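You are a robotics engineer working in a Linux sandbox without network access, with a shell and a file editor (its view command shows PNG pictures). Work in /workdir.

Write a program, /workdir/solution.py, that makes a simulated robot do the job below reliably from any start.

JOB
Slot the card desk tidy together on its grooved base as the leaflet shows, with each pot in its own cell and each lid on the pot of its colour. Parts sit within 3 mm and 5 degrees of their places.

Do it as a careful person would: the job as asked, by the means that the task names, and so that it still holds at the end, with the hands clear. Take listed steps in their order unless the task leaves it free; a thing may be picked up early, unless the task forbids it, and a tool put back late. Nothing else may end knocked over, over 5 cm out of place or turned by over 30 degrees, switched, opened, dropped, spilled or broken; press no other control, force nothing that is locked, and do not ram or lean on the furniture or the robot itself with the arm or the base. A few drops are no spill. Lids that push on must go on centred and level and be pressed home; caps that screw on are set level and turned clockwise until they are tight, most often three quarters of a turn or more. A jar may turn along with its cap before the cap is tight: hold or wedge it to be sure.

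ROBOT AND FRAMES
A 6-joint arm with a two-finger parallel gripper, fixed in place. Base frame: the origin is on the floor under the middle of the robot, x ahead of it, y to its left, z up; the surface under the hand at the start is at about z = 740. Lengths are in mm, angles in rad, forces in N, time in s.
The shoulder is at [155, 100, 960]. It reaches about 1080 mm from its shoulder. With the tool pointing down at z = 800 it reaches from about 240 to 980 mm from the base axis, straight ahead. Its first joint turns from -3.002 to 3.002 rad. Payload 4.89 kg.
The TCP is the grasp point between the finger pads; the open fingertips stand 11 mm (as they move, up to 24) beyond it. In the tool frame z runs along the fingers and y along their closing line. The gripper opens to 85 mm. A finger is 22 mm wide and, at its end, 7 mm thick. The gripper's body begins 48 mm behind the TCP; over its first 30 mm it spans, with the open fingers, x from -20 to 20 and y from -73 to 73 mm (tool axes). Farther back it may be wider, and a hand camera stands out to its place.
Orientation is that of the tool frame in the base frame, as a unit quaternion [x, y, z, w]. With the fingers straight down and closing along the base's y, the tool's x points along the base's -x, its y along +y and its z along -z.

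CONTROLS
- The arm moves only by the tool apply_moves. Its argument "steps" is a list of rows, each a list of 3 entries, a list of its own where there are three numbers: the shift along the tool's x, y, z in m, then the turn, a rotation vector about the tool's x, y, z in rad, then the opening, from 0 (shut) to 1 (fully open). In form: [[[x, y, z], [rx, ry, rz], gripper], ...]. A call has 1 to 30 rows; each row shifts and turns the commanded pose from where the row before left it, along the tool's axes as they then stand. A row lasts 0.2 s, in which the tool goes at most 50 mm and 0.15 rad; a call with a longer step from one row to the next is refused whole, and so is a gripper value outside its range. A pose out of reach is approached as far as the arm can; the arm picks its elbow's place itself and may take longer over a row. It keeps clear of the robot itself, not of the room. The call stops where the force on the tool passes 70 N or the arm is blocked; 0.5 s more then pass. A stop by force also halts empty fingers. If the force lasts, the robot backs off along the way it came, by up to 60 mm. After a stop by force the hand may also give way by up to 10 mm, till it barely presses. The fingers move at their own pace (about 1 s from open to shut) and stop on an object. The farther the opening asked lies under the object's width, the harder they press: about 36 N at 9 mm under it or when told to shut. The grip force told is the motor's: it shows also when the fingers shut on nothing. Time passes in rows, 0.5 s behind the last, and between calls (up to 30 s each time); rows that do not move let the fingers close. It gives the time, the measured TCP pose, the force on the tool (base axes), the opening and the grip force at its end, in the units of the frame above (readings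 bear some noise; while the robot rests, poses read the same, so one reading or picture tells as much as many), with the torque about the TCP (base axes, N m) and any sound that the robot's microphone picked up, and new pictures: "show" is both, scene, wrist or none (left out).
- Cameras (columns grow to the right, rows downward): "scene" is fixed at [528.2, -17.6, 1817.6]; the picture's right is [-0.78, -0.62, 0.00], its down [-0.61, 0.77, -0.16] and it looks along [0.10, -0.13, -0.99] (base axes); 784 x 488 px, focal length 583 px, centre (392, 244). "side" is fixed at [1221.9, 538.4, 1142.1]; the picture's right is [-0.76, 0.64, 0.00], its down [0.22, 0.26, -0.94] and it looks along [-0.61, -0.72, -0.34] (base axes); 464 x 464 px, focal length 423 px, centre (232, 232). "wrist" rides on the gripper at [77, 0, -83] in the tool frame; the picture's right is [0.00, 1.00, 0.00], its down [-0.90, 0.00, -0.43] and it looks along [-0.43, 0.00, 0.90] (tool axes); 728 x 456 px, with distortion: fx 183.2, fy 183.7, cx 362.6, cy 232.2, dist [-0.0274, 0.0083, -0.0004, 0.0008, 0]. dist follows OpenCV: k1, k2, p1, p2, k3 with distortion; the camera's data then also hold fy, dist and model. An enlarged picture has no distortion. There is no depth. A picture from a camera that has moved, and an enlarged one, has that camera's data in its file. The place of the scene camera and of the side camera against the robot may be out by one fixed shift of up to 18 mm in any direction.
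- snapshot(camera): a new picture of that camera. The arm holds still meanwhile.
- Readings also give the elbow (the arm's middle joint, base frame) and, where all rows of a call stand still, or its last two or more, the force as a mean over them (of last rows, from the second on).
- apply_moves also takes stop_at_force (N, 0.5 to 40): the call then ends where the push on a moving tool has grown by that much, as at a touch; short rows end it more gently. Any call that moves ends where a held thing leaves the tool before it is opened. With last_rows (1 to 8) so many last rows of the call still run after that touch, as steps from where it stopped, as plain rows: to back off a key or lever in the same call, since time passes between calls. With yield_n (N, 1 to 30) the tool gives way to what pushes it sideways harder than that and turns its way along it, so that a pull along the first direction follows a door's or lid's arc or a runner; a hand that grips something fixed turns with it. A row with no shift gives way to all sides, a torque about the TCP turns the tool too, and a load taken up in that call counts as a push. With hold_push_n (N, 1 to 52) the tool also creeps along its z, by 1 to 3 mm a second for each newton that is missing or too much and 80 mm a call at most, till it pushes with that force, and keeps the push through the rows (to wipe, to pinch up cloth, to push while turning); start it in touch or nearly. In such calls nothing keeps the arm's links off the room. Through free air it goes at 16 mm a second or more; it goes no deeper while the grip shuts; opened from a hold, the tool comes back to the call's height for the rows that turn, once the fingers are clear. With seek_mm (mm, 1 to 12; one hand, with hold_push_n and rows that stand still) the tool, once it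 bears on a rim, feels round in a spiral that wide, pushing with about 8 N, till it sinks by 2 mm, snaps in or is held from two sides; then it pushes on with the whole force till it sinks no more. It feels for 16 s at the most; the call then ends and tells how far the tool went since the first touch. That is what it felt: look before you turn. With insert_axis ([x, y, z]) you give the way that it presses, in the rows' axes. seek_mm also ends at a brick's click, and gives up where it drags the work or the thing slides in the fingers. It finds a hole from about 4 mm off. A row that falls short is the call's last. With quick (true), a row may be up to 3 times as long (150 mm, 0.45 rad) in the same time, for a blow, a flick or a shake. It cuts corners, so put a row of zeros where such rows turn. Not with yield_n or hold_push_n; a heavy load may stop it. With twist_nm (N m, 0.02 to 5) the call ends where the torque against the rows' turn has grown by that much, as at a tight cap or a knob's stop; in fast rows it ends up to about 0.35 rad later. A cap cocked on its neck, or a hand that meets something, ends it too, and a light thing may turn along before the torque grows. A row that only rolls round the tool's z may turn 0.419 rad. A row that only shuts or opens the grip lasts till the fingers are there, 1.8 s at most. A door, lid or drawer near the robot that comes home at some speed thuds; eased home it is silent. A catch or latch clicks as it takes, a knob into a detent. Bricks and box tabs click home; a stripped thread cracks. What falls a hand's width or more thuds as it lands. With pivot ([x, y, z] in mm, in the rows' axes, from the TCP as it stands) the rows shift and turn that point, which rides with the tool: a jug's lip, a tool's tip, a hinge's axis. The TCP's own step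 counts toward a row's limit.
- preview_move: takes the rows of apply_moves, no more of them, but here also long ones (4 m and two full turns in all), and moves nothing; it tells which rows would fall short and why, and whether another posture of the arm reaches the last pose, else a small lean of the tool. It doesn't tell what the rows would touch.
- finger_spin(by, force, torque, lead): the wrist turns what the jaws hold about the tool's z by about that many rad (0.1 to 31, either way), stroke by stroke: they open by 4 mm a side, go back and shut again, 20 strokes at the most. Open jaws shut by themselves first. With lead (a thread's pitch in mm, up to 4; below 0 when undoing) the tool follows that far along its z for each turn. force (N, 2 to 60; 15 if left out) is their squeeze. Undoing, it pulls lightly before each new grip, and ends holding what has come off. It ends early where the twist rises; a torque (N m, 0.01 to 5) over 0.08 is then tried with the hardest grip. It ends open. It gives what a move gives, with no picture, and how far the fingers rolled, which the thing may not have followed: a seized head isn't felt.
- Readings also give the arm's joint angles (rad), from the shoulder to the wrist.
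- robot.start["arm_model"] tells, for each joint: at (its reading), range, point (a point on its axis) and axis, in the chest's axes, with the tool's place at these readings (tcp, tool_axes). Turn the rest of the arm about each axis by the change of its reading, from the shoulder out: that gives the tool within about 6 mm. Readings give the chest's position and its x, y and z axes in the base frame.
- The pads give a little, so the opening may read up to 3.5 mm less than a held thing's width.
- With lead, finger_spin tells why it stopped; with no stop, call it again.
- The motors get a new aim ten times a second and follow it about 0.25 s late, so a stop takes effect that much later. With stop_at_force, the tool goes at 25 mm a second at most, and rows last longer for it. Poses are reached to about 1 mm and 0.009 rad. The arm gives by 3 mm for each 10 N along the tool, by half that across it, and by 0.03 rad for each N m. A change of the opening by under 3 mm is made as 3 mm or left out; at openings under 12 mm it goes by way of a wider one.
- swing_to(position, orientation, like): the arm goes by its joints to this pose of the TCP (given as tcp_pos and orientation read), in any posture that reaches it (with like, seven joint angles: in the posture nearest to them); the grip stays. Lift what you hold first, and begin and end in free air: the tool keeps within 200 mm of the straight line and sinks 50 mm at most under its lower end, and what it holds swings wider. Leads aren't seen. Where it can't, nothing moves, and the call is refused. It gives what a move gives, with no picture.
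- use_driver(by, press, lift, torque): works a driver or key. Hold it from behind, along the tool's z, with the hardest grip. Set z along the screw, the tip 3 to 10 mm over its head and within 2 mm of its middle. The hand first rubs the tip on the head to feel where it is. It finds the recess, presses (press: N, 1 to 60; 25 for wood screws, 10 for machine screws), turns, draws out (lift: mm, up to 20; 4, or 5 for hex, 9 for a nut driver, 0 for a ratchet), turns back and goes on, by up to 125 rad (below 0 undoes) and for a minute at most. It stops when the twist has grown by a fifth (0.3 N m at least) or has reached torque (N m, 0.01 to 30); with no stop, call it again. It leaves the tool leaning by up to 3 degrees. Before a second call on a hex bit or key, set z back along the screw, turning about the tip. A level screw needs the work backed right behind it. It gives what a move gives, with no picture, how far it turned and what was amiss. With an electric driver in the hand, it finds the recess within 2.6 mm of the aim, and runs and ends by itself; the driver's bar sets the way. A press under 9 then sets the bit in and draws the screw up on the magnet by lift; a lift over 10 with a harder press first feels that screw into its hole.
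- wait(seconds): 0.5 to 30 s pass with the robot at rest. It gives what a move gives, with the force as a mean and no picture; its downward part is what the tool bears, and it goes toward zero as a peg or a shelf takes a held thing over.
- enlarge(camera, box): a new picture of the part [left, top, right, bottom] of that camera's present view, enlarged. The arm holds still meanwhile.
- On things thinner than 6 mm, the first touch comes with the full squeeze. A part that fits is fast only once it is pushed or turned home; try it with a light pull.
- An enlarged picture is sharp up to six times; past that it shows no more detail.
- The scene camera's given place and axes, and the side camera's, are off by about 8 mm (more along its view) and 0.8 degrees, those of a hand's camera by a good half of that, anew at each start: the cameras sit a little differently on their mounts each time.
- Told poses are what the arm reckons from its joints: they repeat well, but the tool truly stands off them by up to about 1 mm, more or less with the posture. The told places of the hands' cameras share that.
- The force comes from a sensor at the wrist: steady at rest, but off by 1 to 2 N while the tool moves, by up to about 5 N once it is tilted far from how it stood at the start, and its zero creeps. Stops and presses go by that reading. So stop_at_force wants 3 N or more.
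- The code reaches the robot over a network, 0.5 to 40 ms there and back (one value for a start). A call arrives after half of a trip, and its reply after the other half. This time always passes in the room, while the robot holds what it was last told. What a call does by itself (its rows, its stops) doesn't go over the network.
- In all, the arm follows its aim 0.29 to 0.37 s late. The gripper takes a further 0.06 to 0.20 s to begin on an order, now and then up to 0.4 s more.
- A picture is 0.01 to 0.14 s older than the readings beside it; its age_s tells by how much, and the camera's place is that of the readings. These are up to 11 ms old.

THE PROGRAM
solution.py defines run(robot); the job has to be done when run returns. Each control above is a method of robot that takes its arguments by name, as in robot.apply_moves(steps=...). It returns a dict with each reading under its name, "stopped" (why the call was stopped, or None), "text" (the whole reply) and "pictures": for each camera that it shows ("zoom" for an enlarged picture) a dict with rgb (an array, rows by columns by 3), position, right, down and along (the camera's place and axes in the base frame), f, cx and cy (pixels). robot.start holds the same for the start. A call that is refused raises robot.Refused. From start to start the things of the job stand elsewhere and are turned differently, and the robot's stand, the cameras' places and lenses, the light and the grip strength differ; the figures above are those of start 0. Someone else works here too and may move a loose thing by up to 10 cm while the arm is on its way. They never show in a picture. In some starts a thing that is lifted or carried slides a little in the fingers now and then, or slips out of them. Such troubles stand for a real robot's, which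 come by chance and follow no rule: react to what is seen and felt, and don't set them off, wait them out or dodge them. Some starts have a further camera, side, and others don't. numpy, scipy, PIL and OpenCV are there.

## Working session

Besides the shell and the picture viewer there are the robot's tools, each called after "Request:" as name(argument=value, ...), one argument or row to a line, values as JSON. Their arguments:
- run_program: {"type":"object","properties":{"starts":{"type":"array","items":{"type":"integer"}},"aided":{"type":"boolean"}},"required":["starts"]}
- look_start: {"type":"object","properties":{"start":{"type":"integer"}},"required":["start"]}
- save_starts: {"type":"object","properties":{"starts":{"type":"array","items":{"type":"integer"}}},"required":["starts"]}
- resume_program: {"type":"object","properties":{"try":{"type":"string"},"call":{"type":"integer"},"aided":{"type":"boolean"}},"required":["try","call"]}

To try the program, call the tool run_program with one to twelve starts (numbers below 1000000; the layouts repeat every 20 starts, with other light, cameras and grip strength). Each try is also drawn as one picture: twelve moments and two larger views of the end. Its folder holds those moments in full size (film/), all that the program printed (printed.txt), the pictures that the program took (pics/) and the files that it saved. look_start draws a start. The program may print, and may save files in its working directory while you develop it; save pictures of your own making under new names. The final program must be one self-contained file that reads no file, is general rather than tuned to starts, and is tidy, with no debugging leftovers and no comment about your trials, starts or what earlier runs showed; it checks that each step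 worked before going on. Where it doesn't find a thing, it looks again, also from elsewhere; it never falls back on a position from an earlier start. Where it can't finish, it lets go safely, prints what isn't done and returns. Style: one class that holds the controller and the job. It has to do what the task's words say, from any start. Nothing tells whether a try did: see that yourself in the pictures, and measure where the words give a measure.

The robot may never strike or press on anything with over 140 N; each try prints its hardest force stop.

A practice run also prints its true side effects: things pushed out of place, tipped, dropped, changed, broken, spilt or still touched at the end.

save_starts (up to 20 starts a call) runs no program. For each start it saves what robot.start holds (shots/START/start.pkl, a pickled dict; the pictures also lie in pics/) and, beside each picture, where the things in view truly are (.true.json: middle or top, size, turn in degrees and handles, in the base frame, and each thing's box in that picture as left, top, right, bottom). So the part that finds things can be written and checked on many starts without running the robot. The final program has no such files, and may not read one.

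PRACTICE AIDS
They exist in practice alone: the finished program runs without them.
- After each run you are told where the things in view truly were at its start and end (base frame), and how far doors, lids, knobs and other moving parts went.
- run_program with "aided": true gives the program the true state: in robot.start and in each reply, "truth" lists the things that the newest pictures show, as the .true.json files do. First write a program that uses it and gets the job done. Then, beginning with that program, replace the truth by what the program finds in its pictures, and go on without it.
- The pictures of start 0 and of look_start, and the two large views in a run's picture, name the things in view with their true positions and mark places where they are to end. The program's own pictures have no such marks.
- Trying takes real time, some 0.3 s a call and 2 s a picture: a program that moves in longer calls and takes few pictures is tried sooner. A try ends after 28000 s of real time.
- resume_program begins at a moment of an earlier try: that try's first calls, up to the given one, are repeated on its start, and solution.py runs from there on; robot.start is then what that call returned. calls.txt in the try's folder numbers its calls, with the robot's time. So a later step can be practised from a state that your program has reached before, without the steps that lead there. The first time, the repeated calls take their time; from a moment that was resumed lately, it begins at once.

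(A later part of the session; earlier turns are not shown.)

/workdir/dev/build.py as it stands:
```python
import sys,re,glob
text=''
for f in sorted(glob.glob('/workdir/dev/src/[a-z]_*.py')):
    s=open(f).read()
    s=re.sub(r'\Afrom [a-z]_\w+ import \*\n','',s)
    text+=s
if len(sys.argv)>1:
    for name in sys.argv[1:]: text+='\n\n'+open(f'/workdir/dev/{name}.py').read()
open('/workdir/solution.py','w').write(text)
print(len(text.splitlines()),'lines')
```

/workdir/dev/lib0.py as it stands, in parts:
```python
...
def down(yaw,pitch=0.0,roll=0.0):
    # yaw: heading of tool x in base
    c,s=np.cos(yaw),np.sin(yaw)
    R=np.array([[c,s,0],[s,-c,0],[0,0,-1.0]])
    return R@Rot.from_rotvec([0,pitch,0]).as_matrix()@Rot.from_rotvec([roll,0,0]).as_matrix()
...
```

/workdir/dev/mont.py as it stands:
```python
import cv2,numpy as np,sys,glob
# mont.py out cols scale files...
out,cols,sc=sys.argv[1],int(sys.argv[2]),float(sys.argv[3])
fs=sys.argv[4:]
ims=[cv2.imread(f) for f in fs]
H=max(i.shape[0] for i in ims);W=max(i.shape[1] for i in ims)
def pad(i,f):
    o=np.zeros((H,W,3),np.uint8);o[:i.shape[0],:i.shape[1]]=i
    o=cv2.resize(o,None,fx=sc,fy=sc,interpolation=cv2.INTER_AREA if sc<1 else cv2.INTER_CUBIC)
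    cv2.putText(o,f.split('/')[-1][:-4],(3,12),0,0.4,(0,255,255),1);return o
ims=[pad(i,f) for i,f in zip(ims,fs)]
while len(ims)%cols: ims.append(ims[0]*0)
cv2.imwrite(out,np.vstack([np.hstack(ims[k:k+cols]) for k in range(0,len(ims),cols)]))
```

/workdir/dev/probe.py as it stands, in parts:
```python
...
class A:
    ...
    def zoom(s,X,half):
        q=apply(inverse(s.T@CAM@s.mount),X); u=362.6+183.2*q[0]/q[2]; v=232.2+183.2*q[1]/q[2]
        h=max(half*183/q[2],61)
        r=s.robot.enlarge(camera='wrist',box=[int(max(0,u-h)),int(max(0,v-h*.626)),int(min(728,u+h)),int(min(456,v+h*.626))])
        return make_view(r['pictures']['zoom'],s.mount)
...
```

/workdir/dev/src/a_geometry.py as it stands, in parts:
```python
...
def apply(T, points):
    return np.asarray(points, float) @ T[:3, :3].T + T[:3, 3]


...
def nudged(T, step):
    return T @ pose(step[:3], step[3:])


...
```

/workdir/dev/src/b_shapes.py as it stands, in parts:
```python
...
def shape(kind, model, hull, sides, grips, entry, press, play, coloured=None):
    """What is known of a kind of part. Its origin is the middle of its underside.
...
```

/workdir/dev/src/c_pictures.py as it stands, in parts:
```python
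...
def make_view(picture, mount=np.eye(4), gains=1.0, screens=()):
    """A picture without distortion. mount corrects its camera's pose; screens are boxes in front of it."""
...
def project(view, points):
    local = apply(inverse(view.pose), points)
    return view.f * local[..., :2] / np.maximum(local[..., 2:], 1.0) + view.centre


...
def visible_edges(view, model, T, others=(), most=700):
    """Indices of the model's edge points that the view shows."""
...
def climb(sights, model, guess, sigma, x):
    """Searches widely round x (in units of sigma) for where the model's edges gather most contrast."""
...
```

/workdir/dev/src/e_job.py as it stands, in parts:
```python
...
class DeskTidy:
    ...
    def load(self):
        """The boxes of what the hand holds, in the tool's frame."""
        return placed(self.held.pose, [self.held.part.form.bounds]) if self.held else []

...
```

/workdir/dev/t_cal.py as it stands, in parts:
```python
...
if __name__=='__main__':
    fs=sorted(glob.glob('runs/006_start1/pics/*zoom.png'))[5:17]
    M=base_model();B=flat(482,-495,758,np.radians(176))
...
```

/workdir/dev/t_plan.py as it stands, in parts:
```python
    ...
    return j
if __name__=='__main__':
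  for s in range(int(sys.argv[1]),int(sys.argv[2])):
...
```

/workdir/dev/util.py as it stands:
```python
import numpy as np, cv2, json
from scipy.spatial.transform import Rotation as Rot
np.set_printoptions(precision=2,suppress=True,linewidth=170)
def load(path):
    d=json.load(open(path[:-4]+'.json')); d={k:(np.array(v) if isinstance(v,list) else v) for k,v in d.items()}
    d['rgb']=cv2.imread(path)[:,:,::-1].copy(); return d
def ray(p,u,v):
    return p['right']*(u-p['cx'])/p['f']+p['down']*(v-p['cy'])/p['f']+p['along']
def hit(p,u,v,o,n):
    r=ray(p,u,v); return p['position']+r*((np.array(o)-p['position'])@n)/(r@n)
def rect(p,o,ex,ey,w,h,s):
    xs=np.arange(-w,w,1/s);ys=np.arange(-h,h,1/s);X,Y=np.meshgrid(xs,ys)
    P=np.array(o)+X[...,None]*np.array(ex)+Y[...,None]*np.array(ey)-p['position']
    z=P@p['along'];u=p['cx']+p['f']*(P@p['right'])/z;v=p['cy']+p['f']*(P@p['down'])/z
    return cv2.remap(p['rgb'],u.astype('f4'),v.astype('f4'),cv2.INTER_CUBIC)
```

Request:
run_program(
  starts=[0],
)

```text
start 0: the program ran to its end; ended at 374 s after 204 calls; force stops 0; side effects: none; picture: runs/010_start0/film.png
truly, at the start (base frame, mm): grooved base middle [794.0, -120.0, 749.0], turned -128.0 degrees; long card wall middle [989.0, 32.0, 775.0], turned -135.0 degrees; long card wall middle [1013.0, 8.0, 775.0], turned -135.0 degrees; long card wall middle [1037.0, -16.0, 775.0], turned -135.0 degrees; short card wall middle [893.0, 128.0, 770.0], turned -135.0 degrees; short card wall middle [917.0, 104.0, 770.0], turned -135.0 degrees; short card wall middle [941.0, 80.0, 770.0], turned -135.0 degrees; short card wall middle [965.0, 56.0, 770.0], turned -135.0 degrees; teal card pot middle [765.0, -357.0, 790.0], turned -61.0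 degrees; orange card pot middle [533.0, -127.0, 779.0], turned -12.0 degrees; blue card pot middle [610.0, -299.0, 778.0], turned -134.0 degrees; blue card lid middle [734.0, -515.0, 753.0], turned 92.0 degrees; red card pot middle [396.0, -479.0, 769.0], turned -3.0 degrees; red card lid middle [347.0, -370.0, 753.0], turned 134.0 degrees; yellow card pot middle [650.0, -61.0, 769.0], turned -167.0 degrees; yellow card lid middle [469.0, -239.0, 757.0], turned -17.0 degrees
truly, at the end (base frame, mm): grooved base middle [794.0, -120.0, 749.0], turned -128.0 degrees; long card wall middle [834.0, -151.0, 774.0], turned -128.0 degrees; long card wall middle [795.0, -120.0, 774.0], turned 52.0 degrees; long card wall middle [756.0, -89.0, 774.0], turned 52.0 degrees; short card wall middle [841.0, -61.0, 779.0], turned 142.0 degrees; short card wall middle [811.0, -100.0, 779.0], turned 142.0 degrees; short card wall middle [779.0, -139.0, 779.0], turned 142.0 degrees; short card wall middle [749.0, -178.0, 779.0], turned 142.0 degrees; teal card pot middle [765.0, -357.0, 790.0], turned -61.0 degrees; orange card pot middle [533.0, -127.0, 779.0], turned -12.0 degrees; blue card pot middle [610.0, -299.0, 778.0], turned -134.0 degrees; blue card lid middle [734.0, -515.0, 753.0], turned 92.0 degrees; red card pot middle [396.0, -479.0, 769.0], turned -3.0 degrees; red card lid middle [347.0, -370.0, 753.0], turned 134.0 degrees; yellow card pot middle [650.0, -61.0, 769.0], turned -167.0 degrees; yellow card lid middle [469.0, -239.0, 757.0], turned -17.0 degrees
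.91/386 [-0.72 -0.24 -0.17  0.02 -0.15 -0.14]
[191 t354 c10]      in goal [ 0.85 -0.55 46.05  0.25 -0.21  0.13] F [0.4, -0.2, -0.3] gap 2.8 
[192 t356 c10]      in goal [-0.08  0.72 46.1   0.21 -0.11  0.03] F [0.3, -0.3, 0.2] gap 2.8 
[193 t357 c10]      in goal [-0.27 -0.32 46.    0.21 -0.11  0.03] F [-0.2, 0.1, 0.1] gap 2.8 
[194 t361 c10]     {'stop_at_force': 12.0} in goal [-0.03 -0.12  0.26  0.21  0.26  0.03] F [-2.5, 1.3, 8.9] gap 2.8 
      fit#56 inspect pic [198] sup 0.68/437 [-0.14  0.39  0.03  0.01  0.01 -0.03]
      fit#57 measure pic [198] sup 1.00/136 [-0.05  0.12  0.12  0.62  0.05  0.04]
[198 t0 c10] INSPECT short wall 4 True [-1.11 -0.27 -0.06 -0.61 -0.19 -0.08]
      recognise pic 201 teal pot merit 0.00 at [ 678.02 -681.63  790.  ] tilt 0
      recognise pic 201 teal pot merit 0.00 at [ 775.01 -588.92  794.26] tilt 15
      recognise pic 201 teal pot merit 0.00 at [ 752.01 -380.95  790.  ] tilt 0
      recognise pic 201 blue pot merit 0.00 at [ 725.46 -506.44  773.  ] tilt 0
      recognise pic 201 blue lid merit 0.89 at [ 733.9  -515.93  753.6 ] tilt 1
      recognise pic 204 orange pot merit 0.00 at [ 694.99 -228.32  783.  ] tilt 0
      recognise pic 204 orange pot merit 0.00 at [ 540.12 -143.3   775.83] tilt 105
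      recognise pic 204 yellow pot merit 0.00 at [ 484.09 -259.19  773.  ] tilt 0
      recognise pic 204 yellow lid merit 0.74 at [ 470.87 -244.7   763.18] tilt 16
      recognise pic 204 green pot merit 0.81 at [ 582.68 -185.65  778.01] tilt 1
      recognise pic 204 green lid merit 0.00 at [ 582.1  -177.22  767.18] tilt 27
      recognise pic 204 teal pot merit 0.14 at [ 783.73 -346.95  767.13] tilt 89
      recognise pic 204 blue pot merit 0.98 at [ 610.37 -300.19  777.53] tilt 180
      recognise pic 204 blue lid merit 0.00 at [ 615.89 -291.5   767.18] tilt 27
blue pot: there is no way to take hold of it
blue pot: there is no way to take hold of it
blue pot: there is no way to take hold of it
blue pot: there is no way to take hold of it
blue pot: there is no way to take hold of it
blue pot: there is no way to take hold of it
blue pot: there is no way to take hold of it
blue pot: there is no way to take hold of it
blue pot: there is no way to take hold of it
blue pot: there is no way to take hold of it
gave up on the blue pot
Not in place: blue pot, orange pot, teal pot, green pot, yellow pot, red pot, green lid, yellow lid, red lid, blue lid
[204 t0 c12] END real 487 base [ 795.73 -120.56  758.44   -0.03    0.23 -127.96]
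```

```bash
cd /workdir
ls runs/010_start0; cut -c1-190 runs/010_start0/printed.txt | head -150
```

```text
calls.txt
film
film.png
log.pkl
pics
printed.txt
solution.py
      fit#0 calibrate pic [2] sup 0.92/410 [-7.31 -1.13  4.06 -0.5  -0.23  0.34]
      fit#1 calibrate pic [4] sup 1.00/410 [-0.37 10.36  3.49 -0.07 -0.45  0.33]
      fit#2 calibrate pic [7] sup 0.89/410 [ 0.03 -1.54  2.75  0.12  0.4   0.29]
      fit#3 calibrate pic [9] sup 0.90/404 [-1.54  7.69  4.22  0.55  0.37  0.35]
      fit#4 calibrate pic [11] sup 1.00/392 [-8.11 11.93  3.31  0.28  0.14  0.29]
      fit#5 calibrate pic [13] sup 1.00/410 [-4.69 -3.62  3.03 -0.33  0.15  0.32]
[13 t0 c5] mount [-1.27  3.79  6.56 -0.39 -0.31 -0.19] base [ 794.02 -120.47  758.04   -0.     -0.   -127.63] gains {'wrist': array([0.92, 1.02, 1.07]), 'scene': array([0.9 , 1.03, 1.07])}
      fit#6 find_walls pic [15] sup 0.92/641 [ 0.69  1.44 -0.06  0.02  0.03 -0.68]
[15 t0 c5] back long wall at [989.64  31.08 775.  ] grip [51.74  0.   50.72] z [-0.17 -0.   -0.98] x [ 0.98 -0.   -0.17]
      fit#7 measure pic [18] sup 0.97/197 [ 0.37 -0.06 -0.07  0.26  0.1  -0.07]
      fit#8 check_hold pic [26] sup 0.90/145 [ 0.76  0.29 -1.26  0.18  0.25 -0.38]
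      fit#9 socket pic [26] sup 0.78/74 [ 0.53  0.08  0.15 -0.01 -0.02 -0.21]
[27 t58 c5]      in goal [-2.39  0.2  19.48  0.04  3.68  0.28] F [0.4, -1.3, 0.1] gap 2.8 
[28 t59 c5]      in goal [-2.73 -0.95 19.38  0.05  3.68  0.43] F [0.6, -1.1, 0.2] gap 2.8 
[29 t60 c6]      in goal [-2.65 -0.76 19.38  0.04  3.68  0.28] F [0.3, -1.4, 0.0] gap 2.8 
[30 t61 c6]      in goal [-2.39  0.2  19.28  0.04  3.68  0.28] F [0.6, -0.9, 0.1] gap 2.8 
[31 t62 c6]      in goal [-2.74 -0.45 19.18  0.05  3.68  0.43] F [0.5, -1.1, 0.3] gap 2.8 
[32 t64 c6]     {'stop_at_force': 4} in goal [-2.06 -0.55  9.27  0.04  3.68  0.28] F [1.1, -1.4, 0.0] gap 2.8 
[33 t65 c6]     {'stop_at_force': 3} in goal [ 1.47 -1.04  9.23  0.14  3.63  0.27] F [1.7, -1.2, 0.0] gap 2.8 
[34 t67 c6]      in goal [ 2.   -0.58  2.76 -0.15 -0.08  0.25] F [0.5, -0.1, -0.3] gap 2.8 
[35 t68 c6]     {'stop_at_force': 6} in goal [ 1.96 -0.37  0.46 -0.15 -0.08  0.25] F [0.3, -1.3, 0.5] gap 2.8 stopped in row 3: the force on the tool 
      fit#10 inspect pic [39] sup 0.80/376 [ 0.67 -0.26  0.14 -0.    0.   -0.08]
      fit#11 measure pic [39] sup 0.98/218 [ 0.8  -1.01 -0.1  -0.18 -0.01  0.15]
[39 t0 c6] INSPECT back long wall True [ 0.58 -0.59 -0.09 -0.18 -0.03  0.03]
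[39 t0 c6] middle long wall at [1013.82    7.17  775.  ] grip [51.74  0.   50.72] z [-0.17 -0.   -0.98] x [ 0.98 -0.   -0.17]
      fit#12 measure pic [43] sup 0.97/198 [ 0.2  -0.2  -0.15  0.05  0.23 -0.03]
      fit#13 check_hold pic [52] sup 0.96/138 [-0.02 -0.2  -0.2  -0.26  0.24 -0.35]
      fit#14 socket pic [52] sup 1.00/54 [-0.44  0.17 -0.04 -0.   -0.01 -0.04]
[53 t103 c6]      in goal [-1.53 -0.33 18.75 -0.1   3.2   0.23] F [-0.7, 0.9, -0.4] gap 2.8 
[54 t105 c6]     {'stop_at_force': 4} in goal [-1.56 -0.61  8.45 -0.1   3.2   0.23] F [-1.0, 0.7, -0.4] gap 2.8 
[55 t107 c6]     {'stop_at_force': 3} in goal [ 0.95 -0.32  8.65 -0.05  3.31  0.23] F [-1.3, -0.2, -0.5] gap 2.8 stopped in row 4: the force on the tool 
[56 t108 c6]      in goal [ 0.78 -0.11  3.92 -0.38  0.11 -0.16] F [-0.6, 0.3, -0.3] gap 2.8 
[57 t109 c6]     {'stop_at_force': 6} in goal [ 0.85 -0.3  -0.27 -0.43  0.01 -0.15] F [-0.6, 0.0, 0.2] gap 2.8 stopped in row 4: the force on the tool 
      fit#15 inspect pic [61] sup 0.71/480 [-1.29  0.36  0.4  -0.06  0.02  0.06]
      fit#16 measure pic [61] sup 0.94/218 [ 0.64  0.06 -0.39 -0.07  0.03 -0.06]
[61 t0 c6] INSPECT middle long wall True [ 0.19 -0.3  -0.84  0.13 -0.05 -0.16]
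[61 t0 c7] front long wall at [1038.    -16.73  775.  ] grip [53.42  0.   42.11] z [-0.34 -0.   -0.94] x [ 0.94 -0.   -0.34]
      fit#17 measure pic [66] sup 0.98/196 [ 0.26 -0.31 -0.12  0.06  0.05  0.04]
      fit#18 check_hold pic [76] sup 0.88/147 [-0.1  -0.08 -0.02  0.06  0.13 -0.31]
      fit#19 socket pic [76] sup 0.00/0 [0. 0. 0. 0. 0. 0.]
front long wall: its place is not seen clearly
      fit#20 check_hold pic [80] sup 0.91/141 [ 0.   -0.16 -0.23  0.07  0.02 -0.06]
      fit#21 socket pic [80] sup 0.00/0 [0. 0. 0. 0. 0. 0.]
front long wall: its place is not seen clearly
      fit#22 check_hold pic [84] sup 0.92/148 [ 0.08  0.19 -0.   -0.03 -0.02 -0.03]
      fit#23 socket pic [84] sup 0.00/0 [0. 0. 0. 0. 0. 0.]
front long wall: its place is not seen clearly
      fit#24 check_hold pic [88] sup 0.92/148 [ 0.26 -0.04 -0.21 -0.21 -0.03 -0.01]
      fit#25 socket pic [88] sup 0.00/0 [0. 0. 0. 0. 0. 0.]
front long wall: its place is not seen clearly
      fit#26 check_hold pic [92] sup 0.93/134 [-0.05 -0.2   0.41  0.11  0.06 -0.05]
      fit#27 socket pic [92] sup 0.00/0 [0. 0. 0. 0. 0. 0.]
front long wall: its place is not seen clearly
      fit#28 check_hold pic [96] sup 0.90/146 [-0.21  0.29 -0.4   0.02 -0.02  0.01]
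      fit#29 socket pic [96] sup 0.00/0 [0. 0. 0. 0. 0. 0.]
front long wall: its place is not seen clearly
      fit#30 check_hold pic [100] sup 0.95/127 [ 0.2  -0.3   0.15  0.02 -0.    0.07]
      fit#31 socket pic [100] sup 0.00/0 [0. 0. 0. 0. 0. 0.]
front long wall: its place is not seen clearly
      fit#32 check_hold pic [104] sup 0.93/124 [-0.19  0.05 -0.13 -0.02 -0.02  0.03]
      fit#33 socket pic [104] sup 0.00/0 [0. 0. 0. 0. 0. 0.]
front long wall: its place is not seen clearly
      fit#34 check_hold pic [108] sup 0.94/127 [ 0.11 -0.18  0.24  0.07  0.06 -0.04]
      fit#35 socket pic [108] sup 1.00/60 [-0.25 -0.4  -0.04  0.    0.    0.02]
[109 t205 c8]      in goal [-2.47  0.01 19.06  0.27  3.23  0.01] F [-1.1, 1.6, -1.0] gap 2.8 
[110 t207 c8]     {'stop_at_force': 4} in goal [-2.17  0.1   9.46  0.27  3.23  0.01] F [-0.9, 1.5, -0.2] gap 2.8 
[111 t209 c8]     {'stop_at_force': 3} in goal [ 0.37 -0.08  9.36  0.27  3.23  0.01] F [-1.6, 1.1, -0.5] gap 2.8 stopped in row 4: the force on the tool 
[112 t210 c8]      in goal [ 0.31  0.27  3.21 -0.04  0.26 -0.08] F [-1.1, 0.2, -0.6] gap 2.8 
[113 t212 c8]     {'stop_at_force': 6} in goal [ 0.49  0.15 -0.34  0.02  0.1   0.01] F [-1.3, 0.8, 0.4] gap 2.8 stopped in row 3: the force on the tool 
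      fit#36 inspect pic [117] sup 0.76/612 [-0.76 -0.43 -0.1  -0.09  0.01 -0.24]
      fit#37 measure pic [117] sup 0.97/189 [ 0.73  0.06 -0.67  0.04 -0.11  0.02]
[117 t0 c8] INSPECT front long wall True [ 0.04 -0.03 -0.69  0.05  0.1   0.29]
[117 t0 c8] short wall 1 at [892.93 126.7  770.  ] grip [25.  0. 41.] z [ 0. -0. -1.] x [1. 0. 0.]
      fit#38 measure pic [122] sup 1.00/115 [-0.75 -0.2   0.02 -0.02  0.09  0.1 ]
      fit#39 check_hold pic [130] sup 0.92/103 [ 0.78 -0.28  0.09  0.12  1.51 -0.22]
      fit#40 socket pic [130] sup 0.90/537 [-0.04 -0.55 -0.53  0.01 -0.14  0.13]
[131 t246 c8]      in goal [ 0.47  0.32 46.26  0.33 -0.32 -0.05] F [-0.2, 0.2, -0.2] gap 2.8 
[132 t247 c8]      in goal [ 0.06 -0.63 45.86  0.33 -0.32 -0.05] F [-0.1, 0.0, -0.4] gap 2.8 
[133 t248 c8]      in goal [-0.16  0.47 46.16  0.33 -0.32 -0.05] F [0.1, 0.5, -0.1] gap 2.8 
[134 t249 c8]      in goal [-0.16  0.47 46.06  0.33 -0.32 -0.05] F [-0.1, 0.4, -0.2] gap 2.8 
[135 t252 c8]     {'stop_at_force': 12.0} in goal [ 0.07 -0.13 16.81  0.33  0.04 -0.09] F [-1.1, 0.7, -0.3] gap 2.8 stopped in row 14: the force on the tool
[136 t256 c8]     {'hold_push_n': 8, 'seek_mm': 3} in goal [ 1.16  0.55  0.98  0.39  0.19 -0.56] F [0.1, -0.1, 1.4] gap 2.8 stopped in row 2: it sank and bears agai
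[137 t257 c8]     {'stop_at_force': 12.0} in goal [ 1.15  0.45  0.65  0.25 -0.1  -0.67] F [-0.9, -0.3, 8.0] gap 2.8 
      fit#41 inspect pic [141] sup 0.84/409 [ 0.77  0.13  0.04  0.    0.02 -0.1 ]
      fit#42 measure pic [141] sup 1.00/94 [-0.59  0.64  0.26  0.29  0.03 -0.41]
[141 t0 c8] INSPECT short wall 1 True [ 0.22 -0.3  -0.33 -0.3  -0.17 -0.18]
[141 t0 c9] short wall 2 at [917.11 102.79 770.  ] grip [25.  0. 41.] z [ 0. -0. -1.] x [1. 0. 0.]
      fit#43 measure pic [144] sup 1.00/115 [-0.4  -0.08  0.23  0.2   0.03  0.03]
      fit#44 check_hold pic [152] sup 0.99/75 [-0.44 -0.99 -0.34  0.02 -0.29 -0.23]
      fit#45 socket pic [152] sup 0.91/494 [-0.22 -0.47 -0.69 -0.02 -0.29 -0.08]
[153 t285 c9]      in goal [-0.65  0.18 45.53 -0.03  0.14  0.27] F [0.0, -0.4, -0.2] gap 2.8 
[154 t286 c9]      in goal [-0.65  0.18 45.73 -0.03  0.14  0.27] F [0.1, -0.2, -0.3] gap 2.8 
[155 t288 c9]      in goal [ 0.6  -0.12 45.64 -0.03  0.14  0.27] F [-0.3, -0.2, -0.1] gap 2.8 
[156 t289 c9]      in goal [ 0.6  -0.12 45.64 -0.03  0.14  0.27] F [-0.2, -0.6, -0.4] gap 2.8 
[157 t290 c9]      in goal [-0.45  0.08 45.53 -0.03  0.14  0.27] F [-0.3, 0.4, -0.2] gap 2.8 
[158 t294 c9]     {'stop_at_force': 12.0} in goal [-1.23 -0.13  0.78 -0.07  0.25  0.12] F [-1.2, 0.1, 8.2] gap 2.8 
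      fit#46 inspect pic [162] sup 0.74/433 [-0.3   0.68 -0.03 -0.03  0.01  0.1 ]
      fit#47 measure pic [162] sup 1.00/93 [-1.13 -0.35  0.14  0.7  -0.02  0.23]
[162 t0 c9] INSPECT short wall 2 True [ 0.16 -0.15 -0.53 -0.74 -0.3   0.05]
[162 t0 c9] short wall 3 at [941.29  78.89 770.  ] grip [25.  0. 41.] z [ 0. -0. -1.] x [1. 0. 0.]
      fit#48 measure pic [165] sup 0.98/110 [0.76 0.44 0.69 0.39 0.24 0.12]
      fit#49 check_hold pic [173] sup 0.96/99 [-0.29 -0.34 -0.43  0.15  1.19 -0.31]
      fit#50 socket pic [173] sup 0.93/415 [-0.39 -0.04 -0.71  0.04 -0.14 -0.12]
[174 t322 c9]      in goal [-0.21  0.16 45.8   0.01 -0.09  0.15] F [0.0, 0.1, 0.1] gap 2.8 
[175 t326 c9]     {'stop_at_force': 12.0} in goal [ 0.87 -0.24  1.03 -0.1  -0.49  0.15] F [-0.1, -0.5, 9.2] gap 2.8 
      fit#51 inspect pic [179] sup 0.69/447 [ 0.06  0.53 -0.07 -0.01 -0.   -0.03]
      fit#52 measure pic [179] sup 1.00/90 [-0.8  -0.    0.27 -0.03  0.1   0.18]
[179 t0 c10] INSPECT short wall 3 True [-0.21 -0.01 -0.36  0.07 -0.25  0.09]
[179 t0 c10] short wall 4 at [965.47  54.98 770.  ] grip [25.  0. 41.] z [ 0. -0. -1.] x [1. 0. 0.]
      fit#53 measure pic [182] sup 1.00/111 [ 0.27 -0.   -0.05  0.08  0.13  0.14]
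      fit#54 check_hold pic [190] sup 0.91/77 [-0.05 -0.5  -0.25 -0.   -0.34 -0.24]
      fit#55 socket pic [190] sup 0.91/386 [-0.72 -0.24 -0.17  0.02 -0.15 -0.14]
[191 t354 c10]      in goal [ 0.85 -0.55 46.05  0.25 -0.21  0.13] F [0.4, -0.2, -0.3] gap 2.8 
[192 t356 c10]      in goal [-0.08  0.72 46.1   0.21 -0.11  0.03] F [0.3, -0.3, 0.2] gap 2.8 
[193 t357 c10]      in goal [-0.27 -0.32 46.    0.21 -0.11  0.03] F [-0.2, 0.1, 0.1] gap 2.8 
[194 t361 c10]     {'stop_at_force': 12.0} in goal [-0.03 -0.12  0.26  0.21  0.26  0.03] F [-2.5, 1.3, 8.9] gap 2.8 
      fit#56 inspect pic [198] sup 0.68/437 [-0.14  0.39  0.03  0.01  0.01 -0.03]
      fit#57 measure pic [198] sup 1.00/136 [-0.05  0.12  0.12  0.62  0.05  0.04]
[198 t0 c10] INSPECT short wall 4 True [-1.11 -0.27 -0.06 -0.61 -0.19 -0.08]
      recognise pic 201 teal pot merit 0.00 at [ 678.02 -681.63  790.  ] tilt 0
      recognise pic 201 teal pot merit 0.00 at [ 775.01 -588.92  794.26] tilt 15
      recognise pic 201 teal pot merit 0.00 at [ 752.01 -380.95  790.  ] tilt 0
      recognise pic 201 blue pot merit 0.00 at [ 725.46 -506.44  773.  ] tilt 0
      recognise pic 201 blue lid merit 0.89 at [ 733.9  -515.93  753.6 ] tilt 1
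      recognise pic 204 orange pot merit 0.00 at [ 694.99 -228.32  783.  ] tilt 0
      recognise pic 204 orange pot merit 0.00 at [ 540.12 -143.3   775.83] tilt 105
      recognise pic 204 yellow pot merit 0.00 at [ 484.09 -259.19  773.  ] tilt 0
      recognise pic 204 yellow lid merit 0.74 at [ 470.87 -244.7   763.18] tilt 16
      recognise pic 204 green pot merit 0.81 at [ 582.68 -185.65  778.01] tilt 1
      recognise pic 204 green lid merit 0.00 at [ 582.1  -177.22  767.18] tilt 27
      recognise pic 204 teal pot merit 0.14 at [ 783.73 -346.95  767.13] tilt 89
      recognise pic 204 blue pot merit 0.98 at [ 610.37 -300.19  777.53] tilt 180
      recognise pic 204 blue lid merit 0.00 at [ 615.89 -291.5   767.18] tilt 27
blue pot: there is no way to take hold of it
blue pot: there is no way to take hold of it
blue pot: there is no way to take hold of it
blue pot: there is no way to take hold of it
blue pot: there is no way to take hold of it
blue pot: there is no way to take hold of it
blue pot: there is no way to take hold of it
blue pot: there is no way to take hold of it
blue pot: there is no way to take hold of it
blue pot: there is no way to take hold of it
gave up on the blue pot
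Not in place: blue pot, orange pot, teal pot, green pot, yellow pot, red pot, green lid, yellow lid, red lid, blue lid
[204 t0 c12] END real 487 base [ 795.73 -120.56  758.44   -0.03    0.23 -127.96]
```

View /workdir/runs/010_start0/film.png

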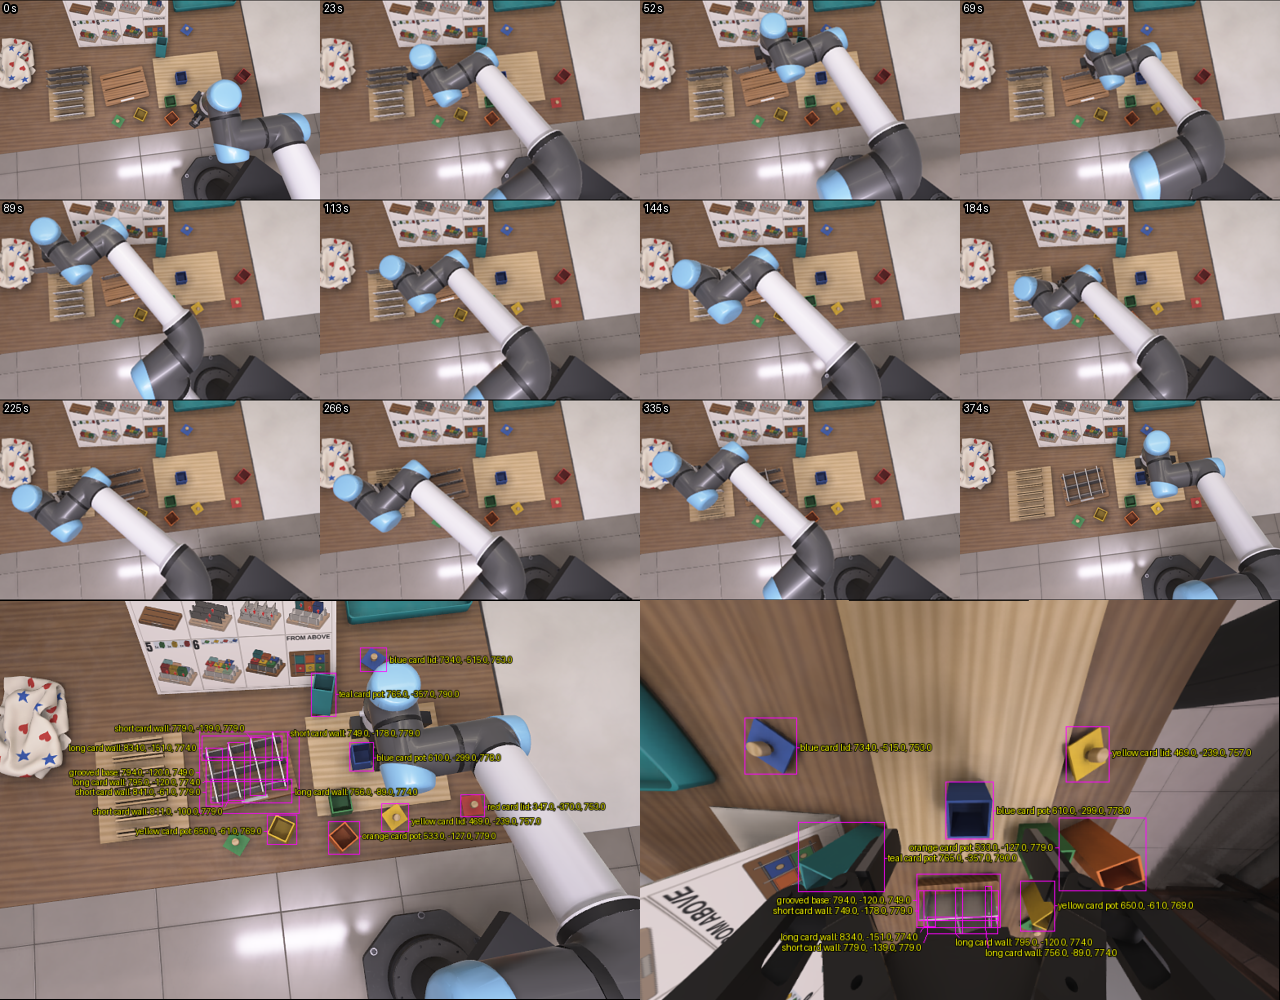

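```bash
cd /workdir; P=runs/010_start0/pics; python3 dev/mont.py pics/a.png 3 0.7 $P/004_zoom.png $P/018_zoom.png $P/026_zoom.png $P/076_zoom.png $P/117_zoom.png $P/130_zoom.png $P/198_zoom.png $P/199_zoom.png $P/204_zoom.png; head -45 runs/010_start0/calls.txt | tr '\n' ';'; sed -n 141,163p runs/010_start0/calls.txt | tr '\n' ';'
```

```text
1 6.6 s apply_moves;2 6.6 s enlarge;3 11.0 s apply_moves;4 11.0 s enlarge;5 17.8 s apply_moves;6 19.1 s apply_moves;7 19.1 s enlarge;8 23.0 s apply_moves;9 23.0 s enlarge;10 25.6 s apply_moves;11 25.6 s enlarge;12 32.5 s apply_moves;13 32.5 s enlarge;14 35.6 s apply_moves;15 35.6 s enlarge;16 39.0 s apply_moves;17 40.7 s apply_moves;18 40.8 s enlarge;19 41.9 s apply_moves;20 44.6 s apply_moves;21 46.0 s apply_moves;22 47.5 s apply_moves;23 49.4 s apply_moves;24 52.3 s apply_moves;25 56.0 s apply_moves;26 56.1 s enlarge;27 57.6 s apply_moves;28 58.8 s apply_moves;29 59.9 s apply_moves;30 61.0 s apply_moves;31 62.1 s apply_moves;32 63.8 s apply_moves;33 65.3 s apply_moves;34 66.6 s apply_moves;35 68.1 s apply_moves;36 69.2 s apply_moves;37 71.2 s apply_moves;38 72.5 s apply_moves;39 72.5 s enlarge;40 74.2 s apply_moves;41 77.1 s apply_moves;42 79.7 s apply_moves;43 79.7 s enlarge;44 80.9 s apply_moves;45 83.8 s apply_moves;141 262.1 s enlarge;142 266.3 s apply_moves;143 268.9 s apply_moves;144 268.9 s enlarge;145 270.0 s apply_moves;146 272.7 s apply_moves;147 274.2 s apply_moves;148 275.8 s apply_moves;149 277.7 s apply_moves;150 281.6 s apply_moves;151 283.6 s apply_moves;152 283.7 s enlarge;153 285.2 s apply_moves;154 286.4 s apply_moves;155 287.5 s apply_moves;156 288.6 s apply_moves;157 289.7 s apply_moves;158 293.8 s apply_moves;159 295.5 s apply_moves;160 297.4 s apply_moves;161 298.8 s apply_moves;162 298.8 s enlarge;163 303.1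 s apply_moves;[ WARN:0@0.010] global loadsave.cpp:275 findDecoder imread_('runs/010_start0/pics/004_zoom.png'): can't open/read file: check file path/integrity
[ WARN:0@0.010] global loadsave.cpp:275 findDecoder imread_('runs/010_start0/pics/018_zoom.png'): can't open/read file: check file path/integrity
[ WARN:0@0.010] global loadsave.cpp:275 findDecoder imread_('runs/010_start0/pics/026_zoom.png'): can't open/read file: check file path/integrity
[ WARN:0@0.010] global loadsave.cpp:275 findDecoder imread_('runs/010_start0/pics/076_zoom.png'): can't open/read file: check file path/integrity
[ WARN:0@0.010] global loadsave.cpp:275 findDecoder imread_('runs/010_start0/pics/117_zoom.png'): can't open/read file: check file path/integrity
[ WARN:0@0.010] global loadsave.cpp:275 findDecoder imread_('runs/010_start0/pics/130_zoom.png'): can't open/read file: check file path/integrity
[ WARN:0@0.010] global loadsave.cpp:275 findDecoder imread_('runs/010_start0/pics/198_zoom.png'): can't open/read file: check file path/integrity
[ WARN:0@0.010] global loadsave.cpp:275 findDecoder imread_('runs/010_start0/pics/199_zoom.png'): can't open/read file: check file path/integrity
[ WARN:0@0.010] global loadsave.cpp:275 findDecoder imread_('runs/010_start0/pics/204_zoom.png'): can't open/read file: check file path/integrity
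Traceback (most recent call last):
  File "/workdir/dev/mont.py", line 6, in <module>
    H=max(i.shape[0] for i in ims);W=max(i.shape[1] for i in ims)
  File "/workdir/dev/mont.py", line 6, in <genexpr>
    H=max(i.shape[0] for i in ims);W=max(i.shape[1] for i in ims)
          ^^^^^^^
AttributeError: 'NoneType' object has no attribute 'shape'
```

View /workdir/pics/a.png

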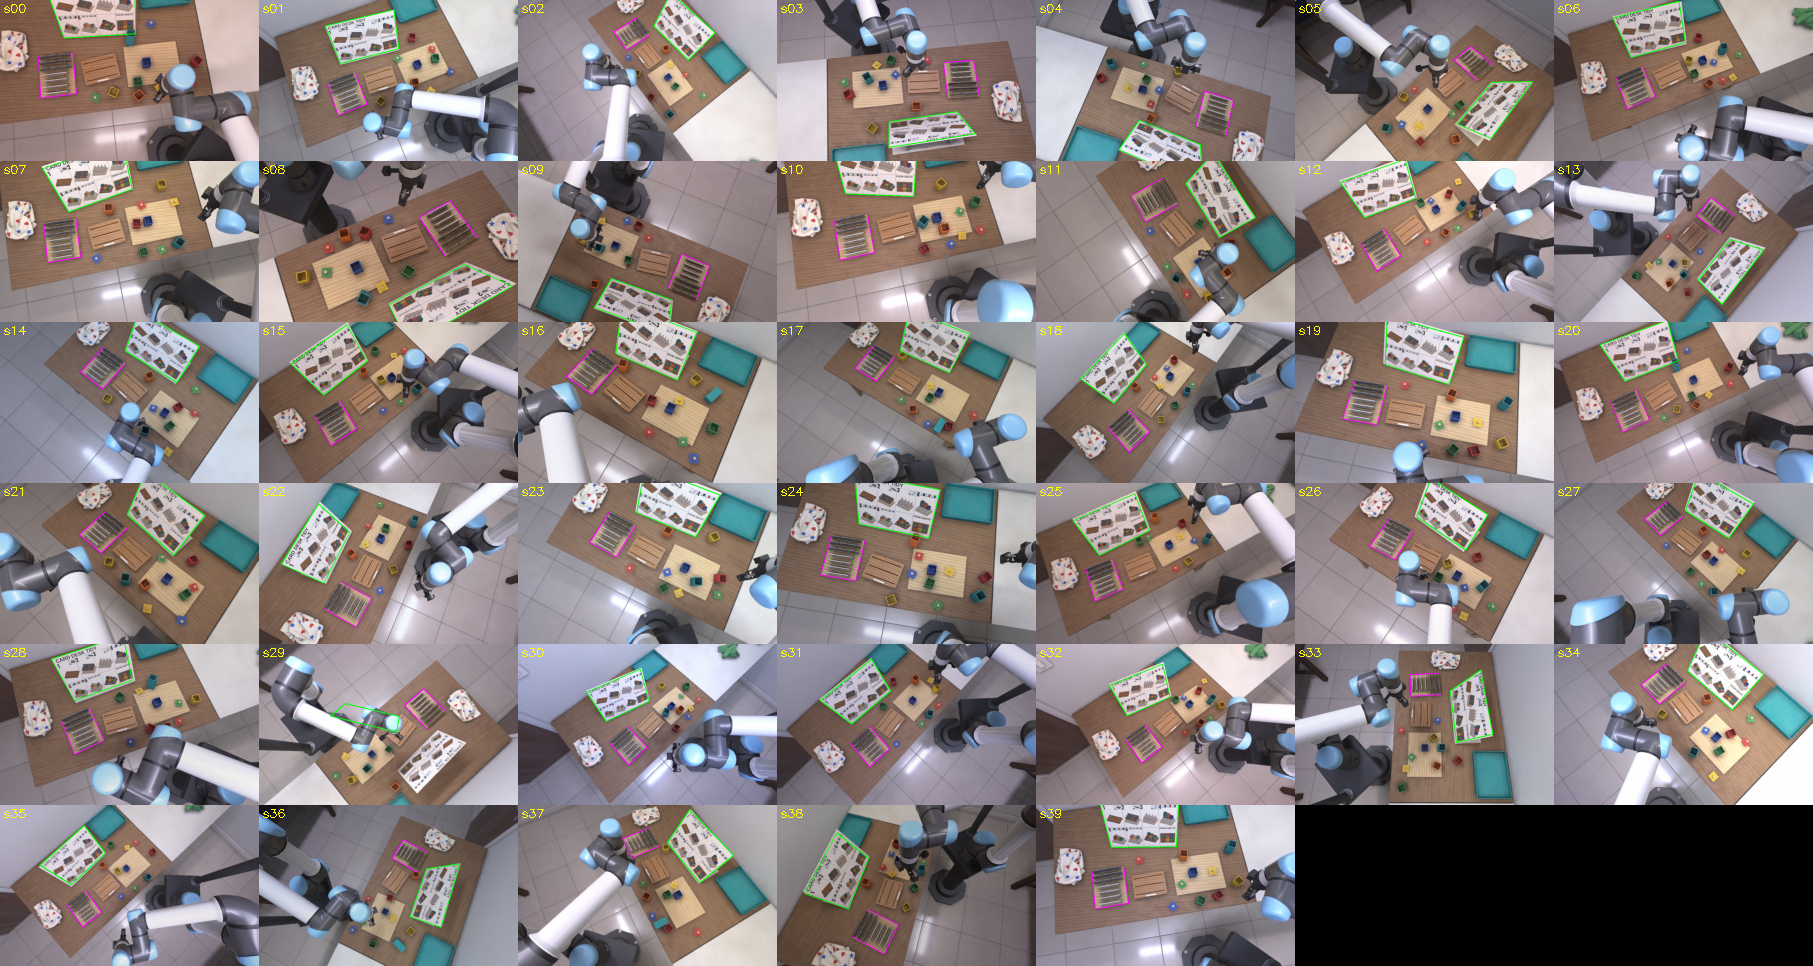

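```bash
cd /workdir; ls runs/010_start0/pics | grep png | tr '\n' ' '; grep -c enlarge runs/010_start0/calls.txt; grep enlarge runs/010_start0/calls.txt | cut -d' ' -f1 | tr '\n' ' '
```

```text
000_scene.png 000_side.png 000_wrist.png 003_zoom.png 005_zoom.png 009_zoom.png 012_zoom.png 014_zoom.png 017_zoom.png 019_zoom.png 023_zoom.png 033_zoom.png 049_zoom.png 054_zoom.png 067_zoom.png 078_zoom.png 084_zoom.png 096_zoom.png 101_zoom.png 106_zoom.png 110_zoom.png 115_zoom.png 120_zoom.png 124_zoom.png 129_zoom.png 133_zoom.png 143_zoom.png 149_zoom.png 158_zoom.png 170_zoom.png 174_zoom.png 183_zoom.png 194_zoom.png 197_zoom.png 206_zoom.png 212_zoom.png 216_zoom.png 224_zoom.png 233_zoom.png 234_zoom.png 236_zoom.png 237_zoom.png 240_zoom.png 40
2 4 7 9 11 13 15 18 26 39 43 52 61 66 76 80 84 88 92 96 100 104 108 117 122 130 141 144 152 162 165 173 179 182 190 198 199 201 202 204 
```

```bash
cd /workdir; cat > dev/show.py <<'E'
"""show.py RUN cols scale item...   item = fit number, or pN for the picture of call N"""
import sys,glob,pickle;sys.path[:0]=['/workdir/dev/src','/workdir/dev']
from e_job import *
from util import load
DEG=np.array([1,1,1,57.3,57.3,57.3])
class Run:
    def __init__(s,n):
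        s.dir=glob.glob(f'/workdir/runs/{int(n):03d}_*')[0]
        try: s.d=pickle.load(open(s.dir+'/log.pkl','rb'));s.log=s.d['log']
        except FileNotFoundError: s.d=None
        calls=[int(l.split()[0]) for l in open(s.dir+'/calls.txt') if 'enlarge' in l]
        files=sorted(glob.glob(s.dir+'/pics/*zoom.png'),key=lambda f:int(f.split('/')[-1].split('_')[0]))
        s.files=dict(zip(calls[::-1],files[::-1]))
    def view(s,n):
        v=make_view(load(s.files[n]));v.n=n
        if s.d and 'views' in s.d and n in s.d['views']: v.pose,v.gains,v.screens=s.d['views'][n]
        elif s.d:
            cam='scene' if v.told[2,3]>1400 else 'wrist';v.pose=v.told@s.d['mounts'][cam];v.gains=s.d['gains'][cam]
        return v
    def entry(s,k):
        e=Record(**s.log[k]);e.model=Record(**e.model);vs=[]
        for n,T,g,sc in e.views:
            v=s.view(n);v.pose,v.gains,v.screens=T,g,sc;vs.append(v)
        e.views=vs;return e
def image(v): return np.clip(255*(v.image/255)**0.75,0,255).astype('u1').copy()
def draw(im,v,model,T,others=(),col=(0,255,0)):
    ch=visible_edges(v,model,T,others,5000)
    for p in project(v,apply(T,model.points[ch])): cv2.circle(im,(int(p[0]*16),int(p[1]*16)),16,col,-1,cv2.LINE_AA,4)
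    return im
def sheet(ims,cols,sc,out='/workdir/pics/a.png'):
    H=max(i.shape[0] for i,_ in ims);W=max(i.shape[1] for i,_ in ims);o=[]
    for i,t in ims:
        p=np.zeros((H,W,3),'u1');p[:i.shape[0],:i.shape[1]]=i
        p=cv2.resize(p,None,fx=sc,fy=sc,interpolation=cv2.INTER_AREA if sc<1 else cv2.INTER_CUBIC);cv2.putText(p,t,(3,14),0,0.45,(255,255,0),1);o.append(p)
    while len(o)%cols:o.append(o[0]*0)
    cv2.imwrite(out,np.vstack([np.hstack(o[k:k+cols]) for k in range(0,len(o),cols)])[:,:,::-1])
if __name__=='__main__':
    R=Run(sys.argv[1]);ims=[]
    for a in sys.argv[4:]:
        if a[0]=='p': ims.append((image(R.view(int(a[1:]))),a))
        else:
            e=R.entry(int(a));v=e.views[-1];ims.append((draw(image(v),v,e.model,e.pose,e.others),f'#{a} {e.caller} p{v.n} {e.support:.2f}'))
    sheet(ims,int(sys.argv[2]),float(sys.argv[3]))
E
python3 dev/show.py 10 3 0.72 1 7 9 19 36 39 56 p199 p204
```

```text
(no output)
```

View /workdir/pics/a.png

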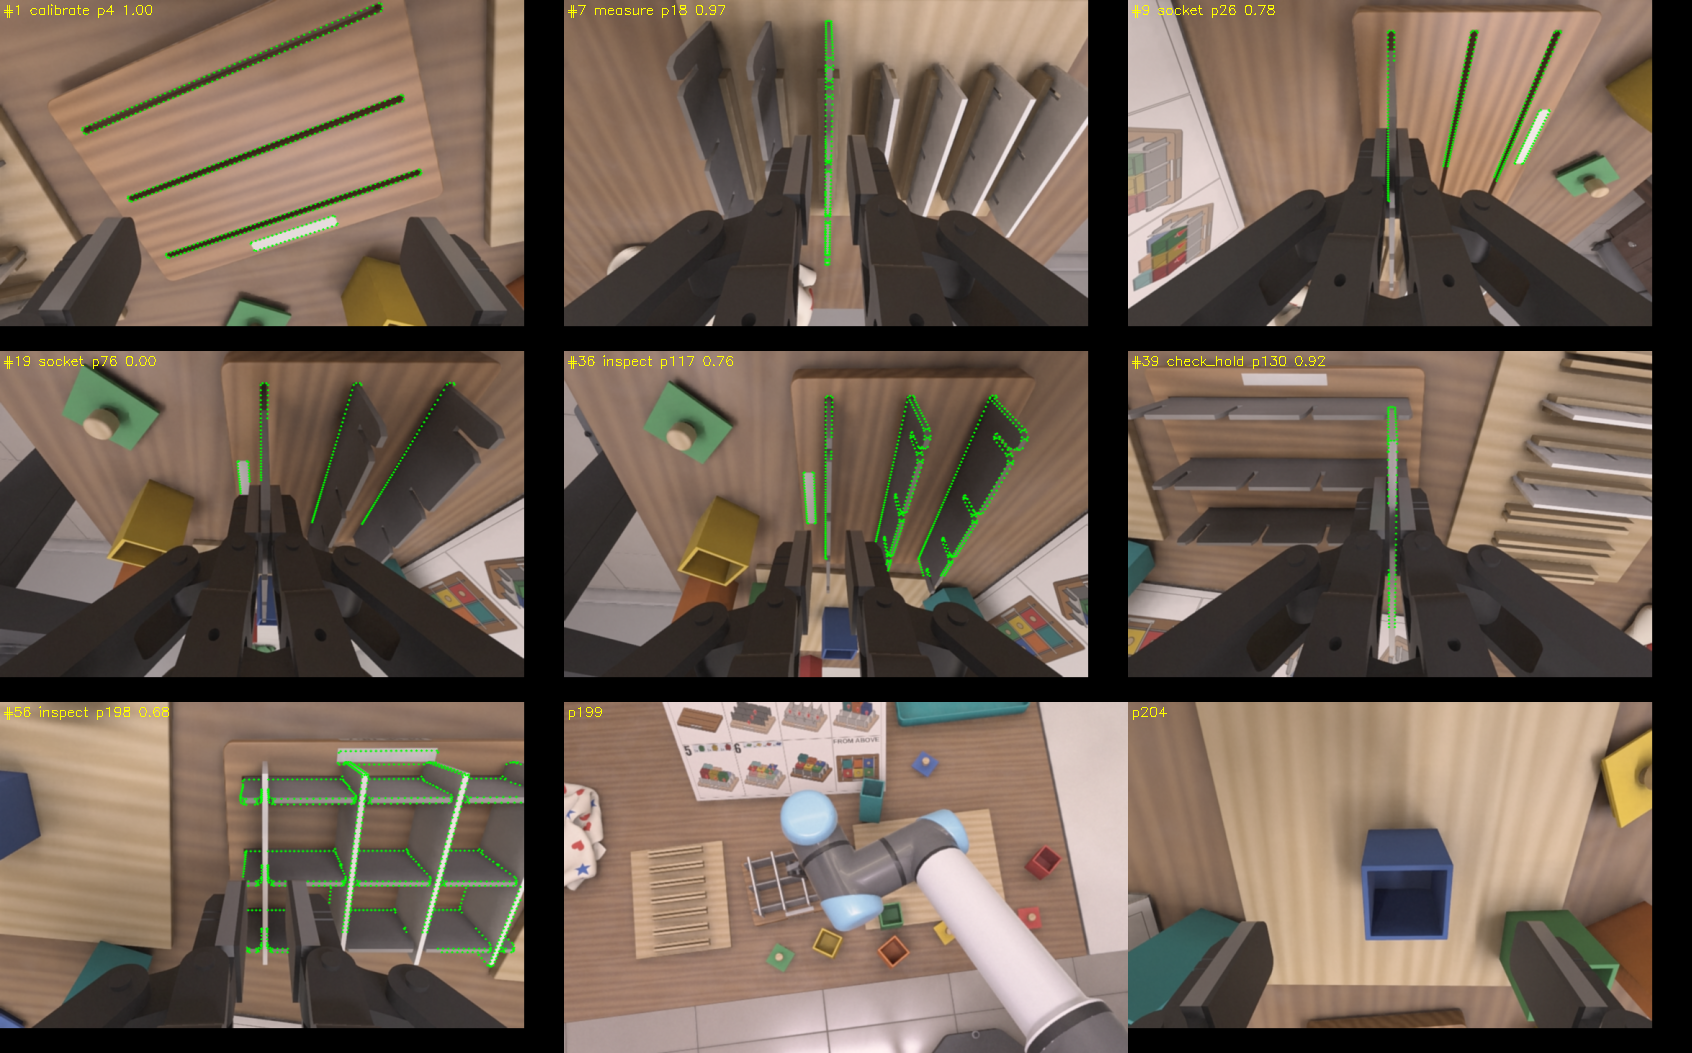

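```bash
cd /workdir; cat > /tmp/t.py <<'E'
import sys;sys.path[:0]=['/workdir/dev']
from show import *
np.set_printoptions(precision=2,suppress=True,linewidth=170)
R=Run(10);e=R.entry(19);v=e.views[0]
ch=visible_edges(v,e.model,e.guess,e.others);print(len(ch))
x=climb([(v,ch)],e.model,e.guess,np.array(e.sigma),np.zeros(6));print(x)
print(len(visible_edges(v,e.model,nudged(e.guess,x*e.sigma),e.others)))
print(e.guess,v.pose)
E
python3 /tmp/t.py
```

```text
163
[ 0.19 -0.3  -1.59 -1.14  0.15 -0.17]
0
[[ -0.61   0.79   0.   754.88]
 [ -0.79  -0.61  -0.   -89.49]
 [ -0.    -0.     1.   748.63]
 [  0.     0.     0.     1.  ]] [[  0.79  -0.43  -0.44 843.52]
 [ -0.61  -0.55  -0.56  27.77]
 [ -0.     0.72  -0.7  875.68]
 [  0.     0.     0.     1.  ]]
```

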